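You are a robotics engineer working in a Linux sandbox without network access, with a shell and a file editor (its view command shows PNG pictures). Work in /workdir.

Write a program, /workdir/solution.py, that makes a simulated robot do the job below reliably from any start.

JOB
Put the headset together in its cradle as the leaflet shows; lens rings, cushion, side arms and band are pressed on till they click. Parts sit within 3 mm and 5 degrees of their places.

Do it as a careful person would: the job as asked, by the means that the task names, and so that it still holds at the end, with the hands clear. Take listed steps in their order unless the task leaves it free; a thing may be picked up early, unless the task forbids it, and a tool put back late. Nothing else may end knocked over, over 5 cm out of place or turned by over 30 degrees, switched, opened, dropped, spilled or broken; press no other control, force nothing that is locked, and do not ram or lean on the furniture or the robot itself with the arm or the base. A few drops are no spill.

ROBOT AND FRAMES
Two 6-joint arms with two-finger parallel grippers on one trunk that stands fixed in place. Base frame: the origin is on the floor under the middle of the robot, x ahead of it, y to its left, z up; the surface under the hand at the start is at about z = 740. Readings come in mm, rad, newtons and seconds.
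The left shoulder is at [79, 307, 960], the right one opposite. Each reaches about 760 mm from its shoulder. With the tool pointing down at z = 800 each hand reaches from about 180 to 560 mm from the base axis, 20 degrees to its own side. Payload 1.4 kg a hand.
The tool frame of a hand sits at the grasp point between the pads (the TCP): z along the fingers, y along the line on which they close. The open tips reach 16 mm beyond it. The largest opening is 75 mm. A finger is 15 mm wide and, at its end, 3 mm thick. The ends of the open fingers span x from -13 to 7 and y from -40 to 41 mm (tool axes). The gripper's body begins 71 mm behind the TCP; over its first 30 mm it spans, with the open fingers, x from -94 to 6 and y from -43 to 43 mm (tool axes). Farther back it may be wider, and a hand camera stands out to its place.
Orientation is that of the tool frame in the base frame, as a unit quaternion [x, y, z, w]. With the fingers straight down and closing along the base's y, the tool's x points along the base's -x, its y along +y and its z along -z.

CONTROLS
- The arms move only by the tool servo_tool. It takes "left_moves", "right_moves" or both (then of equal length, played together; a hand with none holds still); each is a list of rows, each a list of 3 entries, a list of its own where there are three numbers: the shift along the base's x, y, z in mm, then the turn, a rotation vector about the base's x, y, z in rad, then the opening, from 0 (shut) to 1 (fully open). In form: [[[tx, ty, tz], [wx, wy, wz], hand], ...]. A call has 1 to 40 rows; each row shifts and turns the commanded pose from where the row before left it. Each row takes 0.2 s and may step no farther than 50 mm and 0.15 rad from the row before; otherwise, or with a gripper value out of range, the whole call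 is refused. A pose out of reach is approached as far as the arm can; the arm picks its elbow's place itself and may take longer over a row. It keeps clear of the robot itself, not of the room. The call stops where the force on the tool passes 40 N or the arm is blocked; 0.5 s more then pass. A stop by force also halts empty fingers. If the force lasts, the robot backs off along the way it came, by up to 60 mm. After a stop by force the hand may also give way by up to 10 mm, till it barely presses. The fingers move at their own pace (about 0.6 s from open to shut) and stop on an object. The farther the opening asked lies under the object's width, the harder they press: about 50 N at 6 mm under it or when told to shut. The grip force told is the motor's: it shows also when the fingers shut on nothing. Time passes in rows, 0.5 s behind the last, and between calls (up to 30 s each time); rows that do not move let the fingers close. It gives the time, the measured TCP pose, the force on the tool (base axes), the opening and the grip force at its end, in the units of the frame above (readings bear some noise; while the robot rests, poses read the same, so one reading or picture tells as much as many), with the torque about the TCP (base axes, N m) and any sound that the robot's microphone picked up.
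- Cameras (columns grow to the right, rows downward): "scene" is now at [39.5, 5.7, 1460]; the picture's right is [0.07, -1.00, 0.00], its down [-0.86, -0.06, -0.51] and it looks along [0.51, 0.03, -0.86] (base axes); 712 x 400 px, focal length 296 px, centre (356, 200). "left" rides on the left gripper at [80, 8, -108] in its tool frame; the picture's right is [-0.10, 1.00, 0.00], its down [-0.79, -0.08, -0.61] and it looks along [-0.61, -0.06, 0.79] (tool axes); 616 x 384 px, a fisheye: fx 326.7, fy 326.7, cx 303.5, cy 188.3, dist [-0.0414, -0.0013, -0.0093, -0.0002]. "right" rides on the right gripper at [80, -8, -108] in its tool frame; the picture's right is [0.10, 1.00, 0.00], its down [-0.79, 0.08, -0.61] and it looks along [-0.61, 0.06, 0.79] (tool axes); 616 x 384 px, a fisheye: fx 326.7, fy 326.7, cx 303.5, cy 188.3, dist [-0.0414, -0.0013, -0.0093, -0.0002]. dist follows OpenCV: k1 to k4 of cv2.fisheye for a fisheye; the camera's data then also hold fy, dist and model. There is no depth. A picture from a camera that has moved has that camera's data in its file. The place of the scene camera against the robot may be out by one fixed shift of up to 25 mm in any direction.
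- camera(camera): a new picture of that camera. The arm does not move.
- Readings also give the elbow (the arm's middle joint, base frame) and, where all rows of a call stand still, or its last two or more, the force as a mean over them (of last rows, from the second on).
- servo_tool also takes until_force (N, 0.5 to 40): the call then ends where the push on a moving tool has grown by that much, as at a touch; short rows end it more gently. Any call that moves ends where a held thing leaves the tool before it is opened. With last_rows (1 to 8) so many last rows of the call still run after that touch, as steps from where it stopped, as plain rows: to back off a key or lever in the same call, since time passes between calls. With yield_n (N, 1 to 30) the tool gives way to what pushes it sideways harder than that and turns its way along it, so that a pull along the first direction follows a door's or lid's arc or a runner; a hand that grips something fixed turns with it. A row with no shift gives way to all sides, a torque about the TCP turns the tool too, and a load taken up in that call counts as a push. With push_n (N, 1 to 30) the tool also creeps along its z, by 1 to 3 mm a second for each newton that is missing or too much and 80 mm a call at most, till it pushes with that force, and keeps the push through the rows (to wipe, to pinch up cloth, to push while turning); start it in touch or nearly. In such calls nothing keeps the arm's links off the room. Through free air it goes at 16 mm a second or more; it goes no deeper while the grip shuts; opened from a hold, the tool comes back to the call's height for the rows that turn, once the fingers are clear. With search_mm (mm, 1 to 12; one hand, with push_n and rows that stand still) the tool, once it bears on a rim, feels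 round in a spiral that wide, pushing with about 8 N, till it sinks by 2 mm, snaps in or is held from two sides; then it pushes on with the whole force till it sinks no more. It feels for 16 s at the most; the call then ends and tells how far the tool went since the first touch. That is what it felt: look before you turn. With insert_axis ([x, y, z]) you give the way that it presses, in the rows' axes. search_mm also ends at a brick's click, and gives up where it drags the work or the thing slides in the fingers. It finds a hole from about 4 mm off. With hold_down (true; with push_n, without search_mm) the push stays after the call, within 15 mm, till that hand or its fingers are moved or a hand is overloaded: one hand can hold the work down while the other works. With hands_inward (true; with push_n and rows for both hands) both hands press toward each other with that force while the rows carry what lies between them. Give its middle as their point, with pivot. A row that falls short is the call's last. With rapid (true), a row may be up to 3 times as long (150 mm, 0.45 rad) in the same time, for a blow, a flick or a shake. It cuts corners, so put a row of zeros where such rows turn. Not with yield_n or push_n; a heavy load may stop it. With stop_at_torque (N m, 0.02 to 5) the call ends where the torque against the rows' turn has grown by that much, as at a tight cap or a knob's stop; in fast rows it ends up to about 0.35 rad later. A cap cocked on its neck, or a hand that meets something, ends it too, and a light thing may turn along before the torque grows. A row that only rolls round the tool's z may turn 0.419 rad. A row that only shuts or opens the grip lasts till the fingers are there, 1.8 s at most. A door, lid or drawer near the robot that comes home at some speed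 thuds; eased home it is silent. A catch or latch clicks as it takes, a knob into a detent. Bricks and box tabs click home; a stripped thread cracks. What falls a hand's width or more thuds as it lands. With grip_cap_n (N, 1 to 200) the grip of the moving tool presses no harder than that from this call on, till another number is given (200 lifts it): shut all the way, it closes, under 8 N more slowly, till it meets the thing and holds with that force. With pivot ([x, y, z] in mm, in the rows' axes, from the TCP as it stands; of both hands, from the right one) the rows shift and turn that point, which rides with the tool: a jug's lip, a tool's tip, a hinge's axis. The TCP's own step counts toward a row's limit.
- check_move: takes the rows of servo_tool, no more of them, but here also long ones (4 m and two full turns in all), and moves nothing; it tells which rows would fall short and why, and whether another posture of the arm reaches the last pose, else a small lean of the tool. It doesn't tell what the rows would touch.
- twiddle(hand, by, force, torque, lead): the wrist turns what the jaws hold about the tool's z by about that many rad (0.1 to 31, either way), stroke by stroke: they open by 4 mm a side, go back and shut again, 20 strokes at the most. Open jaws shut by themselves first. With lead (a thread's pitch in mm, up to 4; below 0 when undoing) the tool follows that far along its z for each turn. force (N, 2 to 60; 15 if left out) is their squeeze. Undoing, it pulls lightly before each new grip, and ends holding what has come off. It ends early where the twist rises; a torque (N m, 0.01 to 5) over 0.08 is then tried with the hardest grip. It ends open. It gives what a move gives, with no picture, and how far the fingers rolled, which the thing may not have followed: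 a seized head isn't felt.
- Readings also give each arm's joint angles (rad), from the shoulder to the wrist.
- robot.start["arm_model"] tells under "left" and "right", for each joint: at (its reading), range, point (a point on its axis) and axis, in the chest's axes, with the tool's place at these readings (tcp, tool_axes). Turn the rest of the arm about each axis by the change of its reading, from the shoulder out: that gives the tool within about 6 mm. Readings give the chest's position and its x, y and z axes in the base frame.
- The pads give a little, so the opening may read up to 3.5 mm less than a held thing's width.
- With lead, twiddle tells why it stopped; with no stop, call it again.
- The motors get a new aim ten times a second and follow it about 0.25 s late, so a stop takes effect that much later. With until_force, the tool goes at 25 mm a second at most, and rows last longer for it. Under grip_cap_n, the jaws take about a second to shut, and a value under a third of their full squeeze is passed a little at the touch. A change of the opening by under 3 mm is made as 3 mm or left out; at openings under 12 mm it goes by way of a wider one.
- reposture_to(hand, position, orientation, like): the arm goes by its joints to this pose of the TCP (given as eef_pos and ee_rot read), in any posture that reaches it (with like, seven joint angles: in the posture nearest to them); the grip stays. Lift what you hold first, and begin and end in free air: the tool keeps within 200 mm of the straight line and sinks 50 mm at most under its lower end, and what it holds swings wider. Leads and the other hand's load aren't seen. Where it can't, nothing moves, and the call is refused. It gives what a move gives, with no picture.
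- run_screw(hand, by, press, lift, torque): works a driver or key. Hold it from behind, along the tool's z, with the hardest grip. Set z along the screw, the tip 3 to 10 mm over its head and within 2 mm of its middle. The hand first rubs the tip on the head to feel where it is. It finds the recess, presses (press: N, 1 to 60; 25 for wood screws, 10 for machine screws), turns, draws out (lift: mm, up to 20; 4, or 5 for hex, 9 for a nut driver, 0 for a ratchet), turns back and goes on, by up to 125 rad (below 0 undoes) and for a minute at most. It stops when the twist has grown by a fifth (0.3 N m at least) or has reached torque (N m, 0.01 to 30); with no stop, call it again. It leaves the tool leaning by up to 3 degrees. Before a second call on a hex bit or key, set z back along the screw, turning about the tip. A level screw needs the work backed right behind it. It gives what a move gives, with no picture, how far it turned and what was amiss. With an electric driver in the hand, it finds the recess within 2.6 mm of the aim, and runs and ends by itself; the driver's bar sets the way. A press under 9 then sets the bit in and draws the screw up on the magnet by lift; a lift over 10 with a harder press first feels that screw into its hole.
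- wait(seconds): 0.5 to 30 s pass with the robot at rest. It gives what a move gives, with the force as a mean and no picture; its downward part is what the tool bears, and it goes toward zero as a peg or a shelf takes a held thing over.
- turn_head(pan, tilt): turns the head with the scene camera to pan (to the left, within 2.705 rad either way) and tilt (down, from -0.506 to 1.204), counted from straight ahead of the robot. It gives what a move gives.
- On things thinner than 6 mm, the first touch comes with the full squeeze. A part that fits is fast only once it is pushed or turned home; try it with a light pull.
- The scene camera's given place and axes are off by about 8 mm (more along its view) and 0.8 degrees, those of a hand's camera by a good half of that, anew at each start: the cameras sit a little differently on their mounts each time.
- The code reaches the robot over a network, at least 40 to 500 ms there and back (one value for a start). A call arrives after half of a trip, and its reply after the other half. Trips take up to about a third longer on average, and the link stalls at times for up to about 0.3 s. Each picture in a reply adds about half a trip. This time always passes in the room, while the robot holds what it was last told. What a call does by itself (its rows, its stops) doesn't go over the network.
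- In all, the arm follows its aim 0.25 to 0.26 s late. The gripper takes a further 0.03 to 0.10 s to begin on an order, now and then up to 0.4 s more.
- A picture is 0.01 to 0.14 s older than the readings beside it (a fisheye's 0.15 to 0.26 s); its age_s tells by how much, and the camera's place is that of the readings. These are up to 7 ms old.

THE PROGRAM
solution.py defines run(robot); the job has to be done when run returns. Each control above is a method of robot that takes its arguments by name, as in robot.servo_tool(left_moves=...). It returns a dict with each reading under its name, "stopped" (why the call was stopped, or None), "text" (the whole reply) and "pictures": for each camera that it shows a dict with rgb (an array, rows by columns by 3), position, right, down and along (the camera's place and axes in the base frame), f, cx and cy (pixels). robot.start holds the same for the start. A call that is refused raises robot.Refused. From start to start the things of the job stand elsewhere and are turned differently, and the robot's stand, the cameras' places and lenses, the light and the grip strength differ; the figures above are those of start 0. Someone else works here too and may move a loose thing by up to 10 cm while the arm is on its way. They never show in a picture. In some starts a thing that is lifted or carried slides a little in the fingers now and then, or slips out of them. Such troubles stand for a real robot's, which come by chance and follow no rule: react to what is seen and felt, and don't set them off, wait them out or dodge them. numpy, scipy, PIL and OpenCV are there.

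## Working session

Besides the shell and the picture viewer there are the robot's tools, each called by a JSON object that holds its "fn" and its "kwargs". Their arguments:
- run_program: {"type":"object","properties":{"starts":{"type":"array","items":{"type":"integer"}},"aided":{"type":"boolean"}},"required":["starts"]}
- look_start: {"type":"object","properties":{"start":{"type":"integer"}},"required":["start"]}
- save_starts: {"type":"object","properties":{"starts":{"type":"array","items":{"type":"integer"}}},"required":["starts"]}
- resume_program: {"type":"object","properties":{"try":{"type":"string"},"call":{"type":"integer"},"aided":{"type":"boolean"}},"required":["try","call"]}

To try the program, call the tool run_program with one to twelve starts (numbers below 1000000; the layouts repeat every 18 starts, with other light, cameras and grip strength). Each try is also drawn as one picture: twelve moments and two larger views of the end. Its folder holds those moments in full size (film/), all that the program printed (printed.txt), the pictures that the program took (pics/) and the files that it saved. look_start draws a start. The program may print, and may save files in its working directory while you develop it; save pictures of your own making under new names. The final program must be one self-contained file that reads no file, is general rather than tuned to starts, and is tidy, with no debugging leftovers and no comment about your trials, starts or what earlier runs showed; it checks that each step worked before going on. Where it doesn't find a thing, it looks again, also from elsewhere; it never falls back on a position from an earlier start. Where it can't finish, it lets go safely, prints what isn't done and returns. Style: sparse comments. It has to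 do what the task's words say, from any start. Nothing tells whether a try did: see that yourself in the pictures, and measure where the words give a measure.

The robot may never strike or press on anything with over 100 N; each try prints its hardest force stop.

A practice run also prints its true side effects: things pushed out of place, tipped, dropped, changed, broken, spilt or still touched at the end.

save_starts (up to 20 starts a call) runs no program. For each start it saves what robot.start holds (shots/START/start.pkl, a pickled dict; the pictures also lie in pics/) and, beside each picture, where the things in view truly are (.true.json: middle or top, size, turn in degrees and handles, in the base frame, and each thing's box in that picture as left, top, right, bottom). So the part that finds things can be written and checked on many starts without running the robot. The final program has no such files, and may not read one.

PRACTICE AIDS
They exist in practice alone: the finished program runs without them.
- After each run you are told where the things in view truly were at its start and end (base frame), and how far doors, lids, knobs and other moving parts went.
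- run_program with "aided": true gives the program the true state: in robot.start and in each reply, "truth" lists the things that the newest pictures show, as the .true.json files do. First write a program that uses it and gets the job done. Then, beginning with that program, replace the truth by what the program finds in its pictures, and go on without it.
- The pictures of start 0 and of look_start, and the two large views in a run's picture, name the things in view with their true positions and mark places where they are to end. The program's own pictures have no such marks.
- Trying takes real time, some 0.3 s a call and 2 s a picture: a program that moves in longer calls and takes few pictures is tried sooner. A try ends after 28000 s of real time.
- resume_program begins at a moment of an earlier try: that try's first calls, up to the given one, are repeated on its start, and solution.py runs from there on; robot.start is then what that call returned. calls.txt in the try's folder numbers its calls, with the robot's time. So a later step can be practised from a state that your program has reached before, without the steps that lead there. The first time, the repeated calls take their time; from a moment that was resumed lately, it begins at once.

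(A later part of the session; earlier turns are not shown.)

View /workdir/pics/s.png

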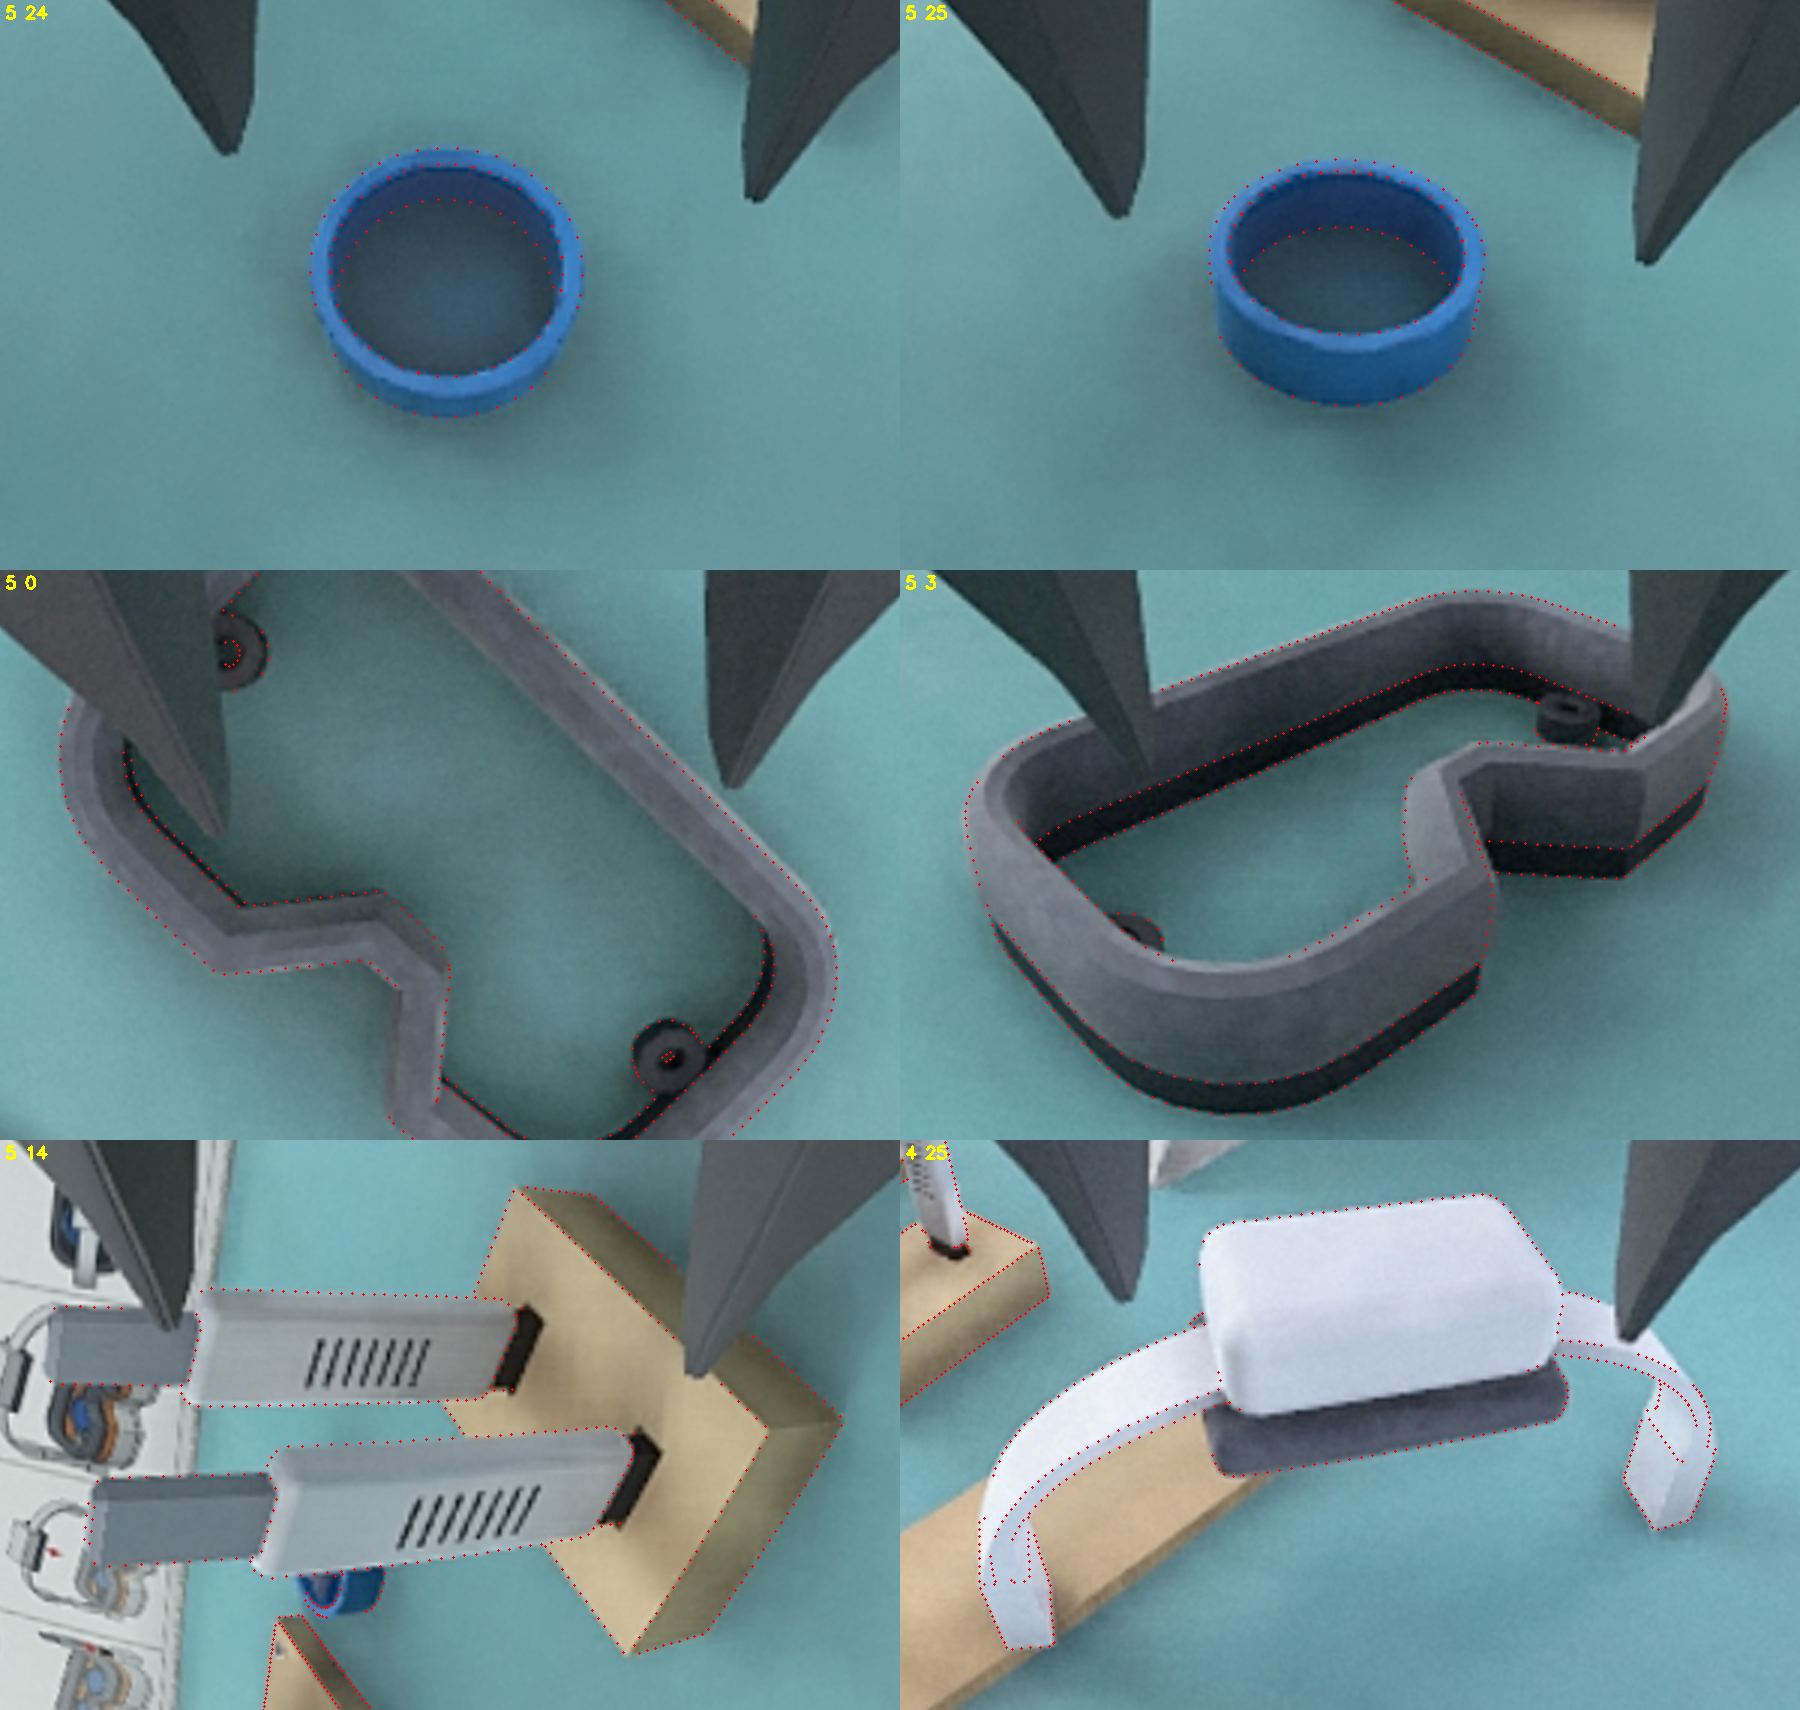

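```bash
cd /workdir; ls; ls dev; cat dev/vis.py; cat dev/mdl.py
```

```text
dev
pics
runs
shots
solution.py
start0
__pycache__
ba.py
ba0.py
ba2.py
crop.py
fing.py
fing2.py
fing3.py
fst.pkl
fst2.pkl
kerr.py
kin.py
mdl.py
rect.py
sheet.py
st.pkl
st2.pkl
vis.py
xlib.py
import numpy as np, cv2
from scipy.spatial.transform import Rotation as Rot
from scipy.ndimage import map_coordinates
def rotv(v): return Rot.from_rotvec(v).as_matrix()
def rz(a): return rotv([0,0,a])
def logr(R): return Rot.from_matrix(R).as_rotvec()
def frame(p=(0,0,0),R=np.eye(3)):
    T=np.eye(4); T[:3,:3]=R; T[:3,3]=p; return T
def inv(T): return frame(-T[:3,:3].T@T[:3,3],T[:3,:3].T)
def apply(T,P): return np.asarray(P,float)@T[:3,:3].T+T[:3,3]
def twist(x): return frame(x[:3],rotv(x[3:6]))
def untwist(T): return np.r_[T[:3,3],logr(T[:3,:3])]
def unit(v): return v/np.maximum(np.linalg.norm(v,axis=-1,keepdims=True),1e-12)

class Picture:
    def __init__(s,d):
        s.rgb=d['rgb']; s.f=d['f']; s.c=np.array([d['cx'],d['cy']]); s.k=d.get('dist')
        s.T=frame(d['position'],Rot.from_matrix(np.c_[d['right'],d['down'],d['along']]).as_matrix())
        s.img=cv2.GaussianBlur(s.rgb.astype(np.float32),(0,0),0.7)
    def radius(s,t):
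        k=s.k; t2=t*t
        return t*(1+t2*(k[0]+t2*(k[1]+t2*(k[2]+t2*k[3]))))
    def project(s,P):
        if s.k is None: return s.c+s.f*P[...,:2]/np.maximum(P[...,2:],1e-3)
        r=np.maximum(np.linalg.norm(P[...,:2],axis=-1,keepdims=True),1e-9)
        return s.c+s.f*s.radius(np.minimum(np.arctan2(r,P[...,2:]),1.35))*P[...,:2]/r
    def rays(s,uv):
        m=(np.asarray(uv,float)-s.c)/s.f
        if s.k is None: return unit(np.concatenate([m,np.ones_like(m[...,:1])],-1))
        r=np.maximum(np.linalg.norm(m,axis=-1,keepdims=True),1e-9)
        g=np.linspace(0,1.35,400); t=np.interp(r,s.radius(g),g)
        return np.concatenate([np.sin(t)*m/r,np.cos(t)],-1)
    def sample(s,uv):
        uv=np.asarray(uv,np.float32)
        if uv.ndim==2: return s.sample(uv[:,None])[:,0]
        return cv2.remap(s.img,uv[...,0],uv[...,1],cv2.INTER_CUBIC,borderMode=cv2.BORDER_REPLICATE)

COLOURS=dict(table=(100,160,160),white=(205,208,220),face=(55,55,62),barrel=(80,84,98),lens=(35,60,105),wood=(185,155,110),
  black=(28,28,33),orange=(205,115,45),blue=(30,100,175),foam=(85,88,100),grey=(110,115,125),hand=(55,55,58),steel=(90,95,100),hole=(90,92,100),glass=(55,95,115))
NAMES=list(COLOURS); RGB=np.array([COLOURS[n] for n in NAMES],float)
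def loft(rings,colour,tube=False):
    """rings: counter-clockwise loops, bottom to top on the outside. colour: one name or one per band (+2 caps)"""
    V=np.array(rings,float); m,n=V.shape[:2]; V=V.reshape(-1,3)
    bands=m if tube else m-1
    cols=[colour]*(bands+2) if isinstance(colour,str) else list(colour)
    F=[];C=[]
    for i in range(bands):
        for j in range(n):
            a,b,c,d=i*n+j,i*n+(j+1)%n,(i+1)%m*n+(j+1)%n,(i+1)%m*n+j
            F+=[(a,b,c),(a,c,d)]; C+=[cols[i]]*2
    if not tube:
        V=np.vstack([V,V[:n].mean(0),V[-n:].mean(0)])
        for j in range(n):
            F+=[(m*n,(j+1)%n,j),(m*n+1,(m-1)*n+j,(m-1)*n+(j+1)%n)]; C+=[cols[-2],cols[-1]]
    return V,np.array(F),np.array([NAMES.index(c) for c in C])
def at(xy,z,shift=(0,0)): return np.c_[np.asarray(xy)+shift,np.full(len(xy),z)]
def circle(r,n=24):
    a=np.arange(n)*2*np.pi/n; return r*np.c_[np.cos(a),np.sin(a)]
def rect2(a,b,r=0,n=3):
    if r==0: return np.array([(a,-b),(a,b),(-a,b),(-a,-b)],float)
    out=[]
    for k,(sx,sy) in enumerate([(1,-1),(1,1),(-1,1),(-1,-1)]):
        t=(k-1+np.linspace(0,1,n))*np.pi/2
        out.append(np.c_[sx*(a-r)+r*np.cos(t),sy*(b-r)+r*np.sin(t)])
    return np.vstack(out)
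def grow(xy,d):
    e=unit(np.roll(xy,-1,0)-xy); n=np.c_[e[:,1],-e[:,0]]; m=np.roll(n,1,0)
    return xy+d*(n+m)/(1+(n*m).sum(1))[:,None]
def block(a,b,z0,z1,colour,shift=(0,0)): return loft([at(rect2(a,b),z0,shift),at(rect2(a,b),z1,shift)],colour)
def moved(s,T): return apply(T,s[0]),s[1],s[2]
class Mesh:
    def __init__(s,solids,step=2.5):
        o=np.cumsum([0]+[len(v) for v,f,c in solids])
        s.V=np.vstack([v for v,f,c in solids]); s.F=np.vstack([f+k for (v,f,c),k in zip(solids,o)]); s.C=np.concatenate([c for v,f,c in solids])
        t=s.V[s.F]; s.N=unit(np.cross(t[:,1]-t[:,0],t[:,2]-t[:,0]))
        side={(a,b):i for i,f in enumerate(s.F.tolist()) for a,b in zip(f,f[1:]+f[:1])}
        rows=[]; rng=np.random.default_rng(0)
        for (a,b),i in side.items():
            j=side[b,a]; bend=s.N[i]@s.N[j]
            if a<b and (bend<0.9995 or s.C[i]!=s.C[j]):
                n=max(1,int(round(np.linalg.norm(s.V[a]-s.V[b])/step)))
                rows+=[(a,b,i,j,(k+.5)/n,bend<0.5 or s.C[i]!=s.C[j]) for k in range(n)]
        rows=np.array(rows); s.a,s.b,s.i,s.j=rows[:,:4].T.astype(int); s.t=rows[:,4:5]; s.sharp=rows[:,5]>0
        s.P=s.points(s.V); s.D=unit(s.V[s.b]-s.V[s.a])
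    def points(s,V): return V[s.a]*(1-s.t)+V[s.b]*s.t
def cast(rays,scene):
    """scene: [(mesh, pose in camera)] -> depth, owner, face"""
    depth=np.full(len(rays),np.inf); owner=np.full(len(rays),-1); face=np.zeros(len(rays),int)
    rays=rays.astype(np.float32)
    for k,(m,T) in enumerate(scene):
        V=apply(T,m.V); mid=unit(V.mean(0)); cone=(unit(V)@mid).min()
        near=np.flatnonzero(rays@mid>=cone-1e-4) if cone>0 else np.arange(len(rays))
        A,B,C=V[m.F].transpose(1,0,2); bc=np.cross(B,C); det=(A*bc).sum(1); f=np.flatnonzero(det<0)
        if not len(near) or not len(f): continue
        u,v,w=[rays[near]@x[f].T.astype(np.float32) for x in(bc,np.cross(C,A),np.cross(A,B))]
        r,c=np.nonzero((u<=0)&(v<=0)&(w<=0))
        d=det[f[c]]/np.minimum(u[r,c]+v[r,c]+w[r,c],-1e-9); r=near[r]
        o=np.argsort(-d); o=o[d[o]<depth[r[o]]]
        depth[r[o]]=d[o]; owner[r[o]]=k; face[r[o]]=f[c[o]]
    return depth,owner,face
def edges(pic,scene,k,up,mask=None,back='table'):
    m,T=scene[k]; eye=inv(T)[:3,3]-m.P
    f1,f2=(m.N[m.i]*eye).sum(1)>0,(m.N[m.j]*eye).sum(1)>0
    idx=np.flatnonzero((f1!=f2)|(f1&m.sharp))
    P=apply(T,m.P[idx]); uv=pic.project(P); t=pic.project(P+m.D[idx]@T[:3,:3].T)-uv
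    h,w=pic.rgb.shape[:2]
    ok=(uv>4).all(1)&(uv<[w-5,h-5]).all(1)&(P[:,2]>20)&(np.linalg.norm(t,axis=1)*np.linalg.norm(P,axis=1)>0.3*pic.f)
    if pic.k is not None: ok&=np.linalg.norm(uv-pic.c,axis=1)<300
    if mask is not None: ok[ok]=~mask[uv[ok,1].round().astype(int),uv[ok,0].round().astype(int)]
    idx,P,uv,t=idx[ok],P[ok],uv[ok],unit(t[ok]); n=np.c_[-t[:,1],t[:,0]]
    offs=np.array([-0.3,0.3,-1.6,1.6])
    depth,owner,face=[x.reshape(4,-1) for x in cast(pic.rays(uv+offs[:,None,None]*n).reshape(-1,3),scene)]
    col=np.zeros(depth.shape+(3,))+COLOURS[back]
    for j,(mm,TT) in enumerate(scene):
        sel=owner==j; col[sel]=RGB[mm.C[face[sel]]]*(0.75+0.25*mm.N[face[sel]]@(up@TT[:3,:3]))[:,None]
    r=np.linalg.norm(P,axis=1)
    seen=(depth[:2].max(0)>r-0.6)&(depth[:2].min(0)>r-2.5)&(owner[:2]==k).any(0)
    d=col[1]-col[0]; size=np.linalg.norm(d,axis=1)
    seen&=(size>14)&(np.linalg.norm(col[3]-col[2]-d,axis=1)<0.5*size)
    return dict(idx=idx[seen],uv=uv[seen],n=n[seen],d=unit(d[seen]),size=size[seen],open=(owner[:2]<0).any(0)[seen])
def search(pic,e,uv,reach):
    ts=np.arange(-reach-1,reach+1.01,0.5); n=e['n']; tang=np.c_[n[:,1],-n[:,0]]
    prof=sum(pic.sample(uv[:,None]+ts[:,None]*n[:,None]+k*tang[:,None]) for k in(-1,0,1))/3
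    G=prof[:,2:]-prof[:,:-2]; ts=ts[1:-1]
    g=np.einsum('ntc,nc->nt',G,e['d']); mag=np.linalg.norm(G,axis=2)
    g=np.where(e['open'][:,None],np.maximum(g,0.5*mag),g)
    peak=(g[:,1:-1]>=g[:,:-2])&(g[:,1:-1]>g[:,2:])
    score=np.where(peak,np.minimum(g[:,1:-1],0.3*e['size'][:,None])*np.exp(-0.5*(ts[1:-1]/(0.7*reach))**2),0)
    j=score.argmax(1)+1; r=np.arange(len(j)); a,b,c=g[r,j-1],g[r,j],g[r,j+1]
    off=ts[j]+0.25*(a-c)/np.minimum(a-2*b+c,-1e-6)
    w=np.clip((b-2)/10,0,1)*(score.max(1)>0)
    return uv+np.clip(off,-reach,reach)[:,None]*n,w
from vis import *
P0=dict(ga=81,gb=45,gr=28,n1=23,n2=5,nd=-22,sw=7.5,sh=12,ex=65.5,ey=0,eo=8,ei=3,eh=12,
 fz=55,fa=80,fb=44,fr=27,f1=24,f2=5.5,fd=-21,rim=2.5,rz=54.5,rim2=2.5,vz0=12,
 lx=32.8,ly=13,lr=19.8,lz=63,lb=1.5,lg=16.5,px=65.5,py=0,pr=2.5,pz=75,
 kx=94,ky=0,ka=8,kb=14,kz=52,kz0=24,ha=4,hb=9.5,
 ba=122,bb=72,bz=8,cx=45,cy=53,ca=14,cb=6,cz=28,
 ro=23.5,ri=20.5,rh=15,rbev=0.8,
 ub=8,uw=7.5,uo=1.5,uz1=12,uz2=22,uh=27.5,ut=3,ueh=8,uo0=0,ui=1.5,
 aa=4.5,ab=12,az0=22,az1=93,ar=2.5,pa=3,pb=8.5,ta=2.5,tb=7.5,ah=123,
 sx=22.5,
 dx=95,da=5.5,db=11,dz=28,dt=2,dw=10,dtop=83,Ba=36,Bb=20,Bz0=84,Bz1=108,Br=6,Qa=40,Qb=24,Qz0=70,Qz1=81,Qr=4,dzc=30,dp=2.0)
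def goggle(a,b,r,n1,n2,nd):
    return np.vstack([rect2(a,b,r,7),[(-n1,-b),(-n2,nd),(n2,nd),(n1,-b)]])
def outline(p): return goggle(p['ga'],p['gb'],p['gr'],p['n1'],p['n2'],p['nd'])
def sweep(xy,prof,col,shift=(0,0)): return loft([at(grow(xy,d),z,shift) for d,z in prof],col,True)
def turned(prof,col,shift=(0,0),tube=False,n=24): return loft([at(circle(r,n),z,shift) for r,z in prof],col,tube)
def eyelets(p,h,col): return [turned([(p['eo'],0),(p['eo'],h),(p['ei'],h),(p['ei'],0)],[col,col,'black',col],(s*p['ex'],p['ey']),True,16) for s in(-1,1)]
def spacer(p): return [sweep(outline(p),[(0,0),(0,p['sh']),(-p['sw'],p['sh']),(-p['sw'],0)],'orange')]+eyelets(p,p['eh'],'orange')
def cushion(p):
    w=p['uw'];o=p['uo'];i=p['ui'];t=p['ut']
    return [sweep(outline(p),[(p['uo0'],0),(p['uo0'],p['ub']),(-w,p['ub']),(-w,0)],'black'),
      sweep(outline(p),[(p['uo0'],p['ub']),(o,p['uz1']),(o,p['uz2']),(o-t,p['uh']),(-w-i+t,p['uh']),(-w-i,p['uz2']),(-w-i,p['uz1']),(-w,p['ub'])],'foam')]+eyelets(p,p['ueh'],'black')
def ring(p):
    b=p['rbev']
    return [turned([(p['ro'],0),(p['ro'],p['rh']-b),(p['ro']-b,p['rh']),(p['ri'],p['rh']),(p['ri'],0)],'blue',tube=True,n=40),turned([(p['ri'],p.get('gz',10)),(p['ri'],p.get('gz',10)+1)],'glass',n=40)]
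def visor(p):
    g=goggle(p['fa'],p['fb'],p['fr'],p['f1'],p['f2'],p['fd'])
    S=[loft([at(grow(g,p['rim2']),p['vz0']),at(grow(g,p['rim']),p['rz']),at(g,p['fz'])],['white','white','white','face']),block(p['ba'],p['bb'],0,p['bz'],'wood')]
    for s in(-1,1):
        S.append(turned([(p['lr'],p['fz']),(p['lr'],p['lz']-p['lb']),(p['lr']-p['lb'],p['lz']),(p['lg'],p['lz'])],['face','barrel','barrel','face','lens'],(s*p['lx'],p['ly']),n=32))
        S.append(turned([(p['pr'],p['fz']),(p['pr'],p['pz']-3),(1,p['pz'])],'steel',(s*p['px'],p['py']),n=10))
        c=(s*p['kx'],p['ky']); o=rect2(p['ka'],p['kb']); i=rect2(p['ha'],p['hb'])
        S.append(loft([at(o,p['kz0'],c),at(o,p['kz'],c),at(i,p['kz'],c),at(i,p['kz0']+3,c)],['white','white','hole','white','hole']))
        S.append(block(3,11,p['kz0'],p['kz']-3,'white',(s*84,0)))
        for t in(-1,1): S.append(block(p['ca'],p['cb'],p['bz'],p['cz'],'face',(s*p['cx'],t*p['cy'])))
    return S
def sidearm(p):
    o=rect2(p['aa'],p['ab'],p['ar']); i=grow(o,-1.2); t=rect2(p['ta'],p['tb'])
    return [block(p['pa'],p['pb'],0,p['az0'],'black'),loft([at(i,p['az0']),at(o,p['az0']+1.5),at(o,p['az1']-1.5),at(i,p['az1'])],'white'),
      loft([at(t,p['az1']),at(t,p['ah']-2),at(grow(t,-0.7),p['ah'])],'grey')]
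def holder(p):
    return [block(45,30,0,24,'wood')]+[moved(s,frame([k*p['sx'],0,6])) for k in(-1,1) for s in sidearm(p)]
def pillow(a,b,z0,z1,r,col):
    return loft([at(rect2(a-r*(1-np.cos(t)),b-r*(1-np.cos(t)),r*np.cos(t)+0.01,4),(z1-r if k>3 else z0+r)+r*np.sin(t)) for k,t in enumerate(np.radians([-90,-60,-30,0,0,30,60,90]))],col)
def band(p):
    t=np.linspace(0,np.pi,25); e=2/p['dp']
    c=np.c_[p['dx']*np.sign(np.cos(t))*np.abs(np.cos(t))**e,p['dzc']+(p['dtop']-p['dzc'])*np.abs(np.sin(t))**e]
    c=np.vstack([[p['dx'],p['dz']-3],c,[-p['dx'],p['dz']-3]])
    d=unit(np.gradient(c,axis=0)); n=np.c_[d[:,1],-d[:,0]]
    rings=[[(ci[0]+a*ni[0],b,ci[1]+a*ni[1]) for a,b in rect2(p['dt'],p['dw'])] for ci,ni in zip(c,n)]
    return [loft(rings,'white'),pillow(p['Ba'],p['Bb'],p['Bz0'],p['Bz1'],p['Br'],'white'),pillow(p['Qa'],p['Qb'],p['Qz0'],p['Qz1'],p['Qr'],'foam')]+\
      [block(p['da'],p['db'],0,p['dz'],'white',(s*p['dx'],0)) for s in(-1,1)]
BUILD=dict(visor=visor,spacer=spacer,cushion=cushion,ring=ring,holder=holder,band=band)
```

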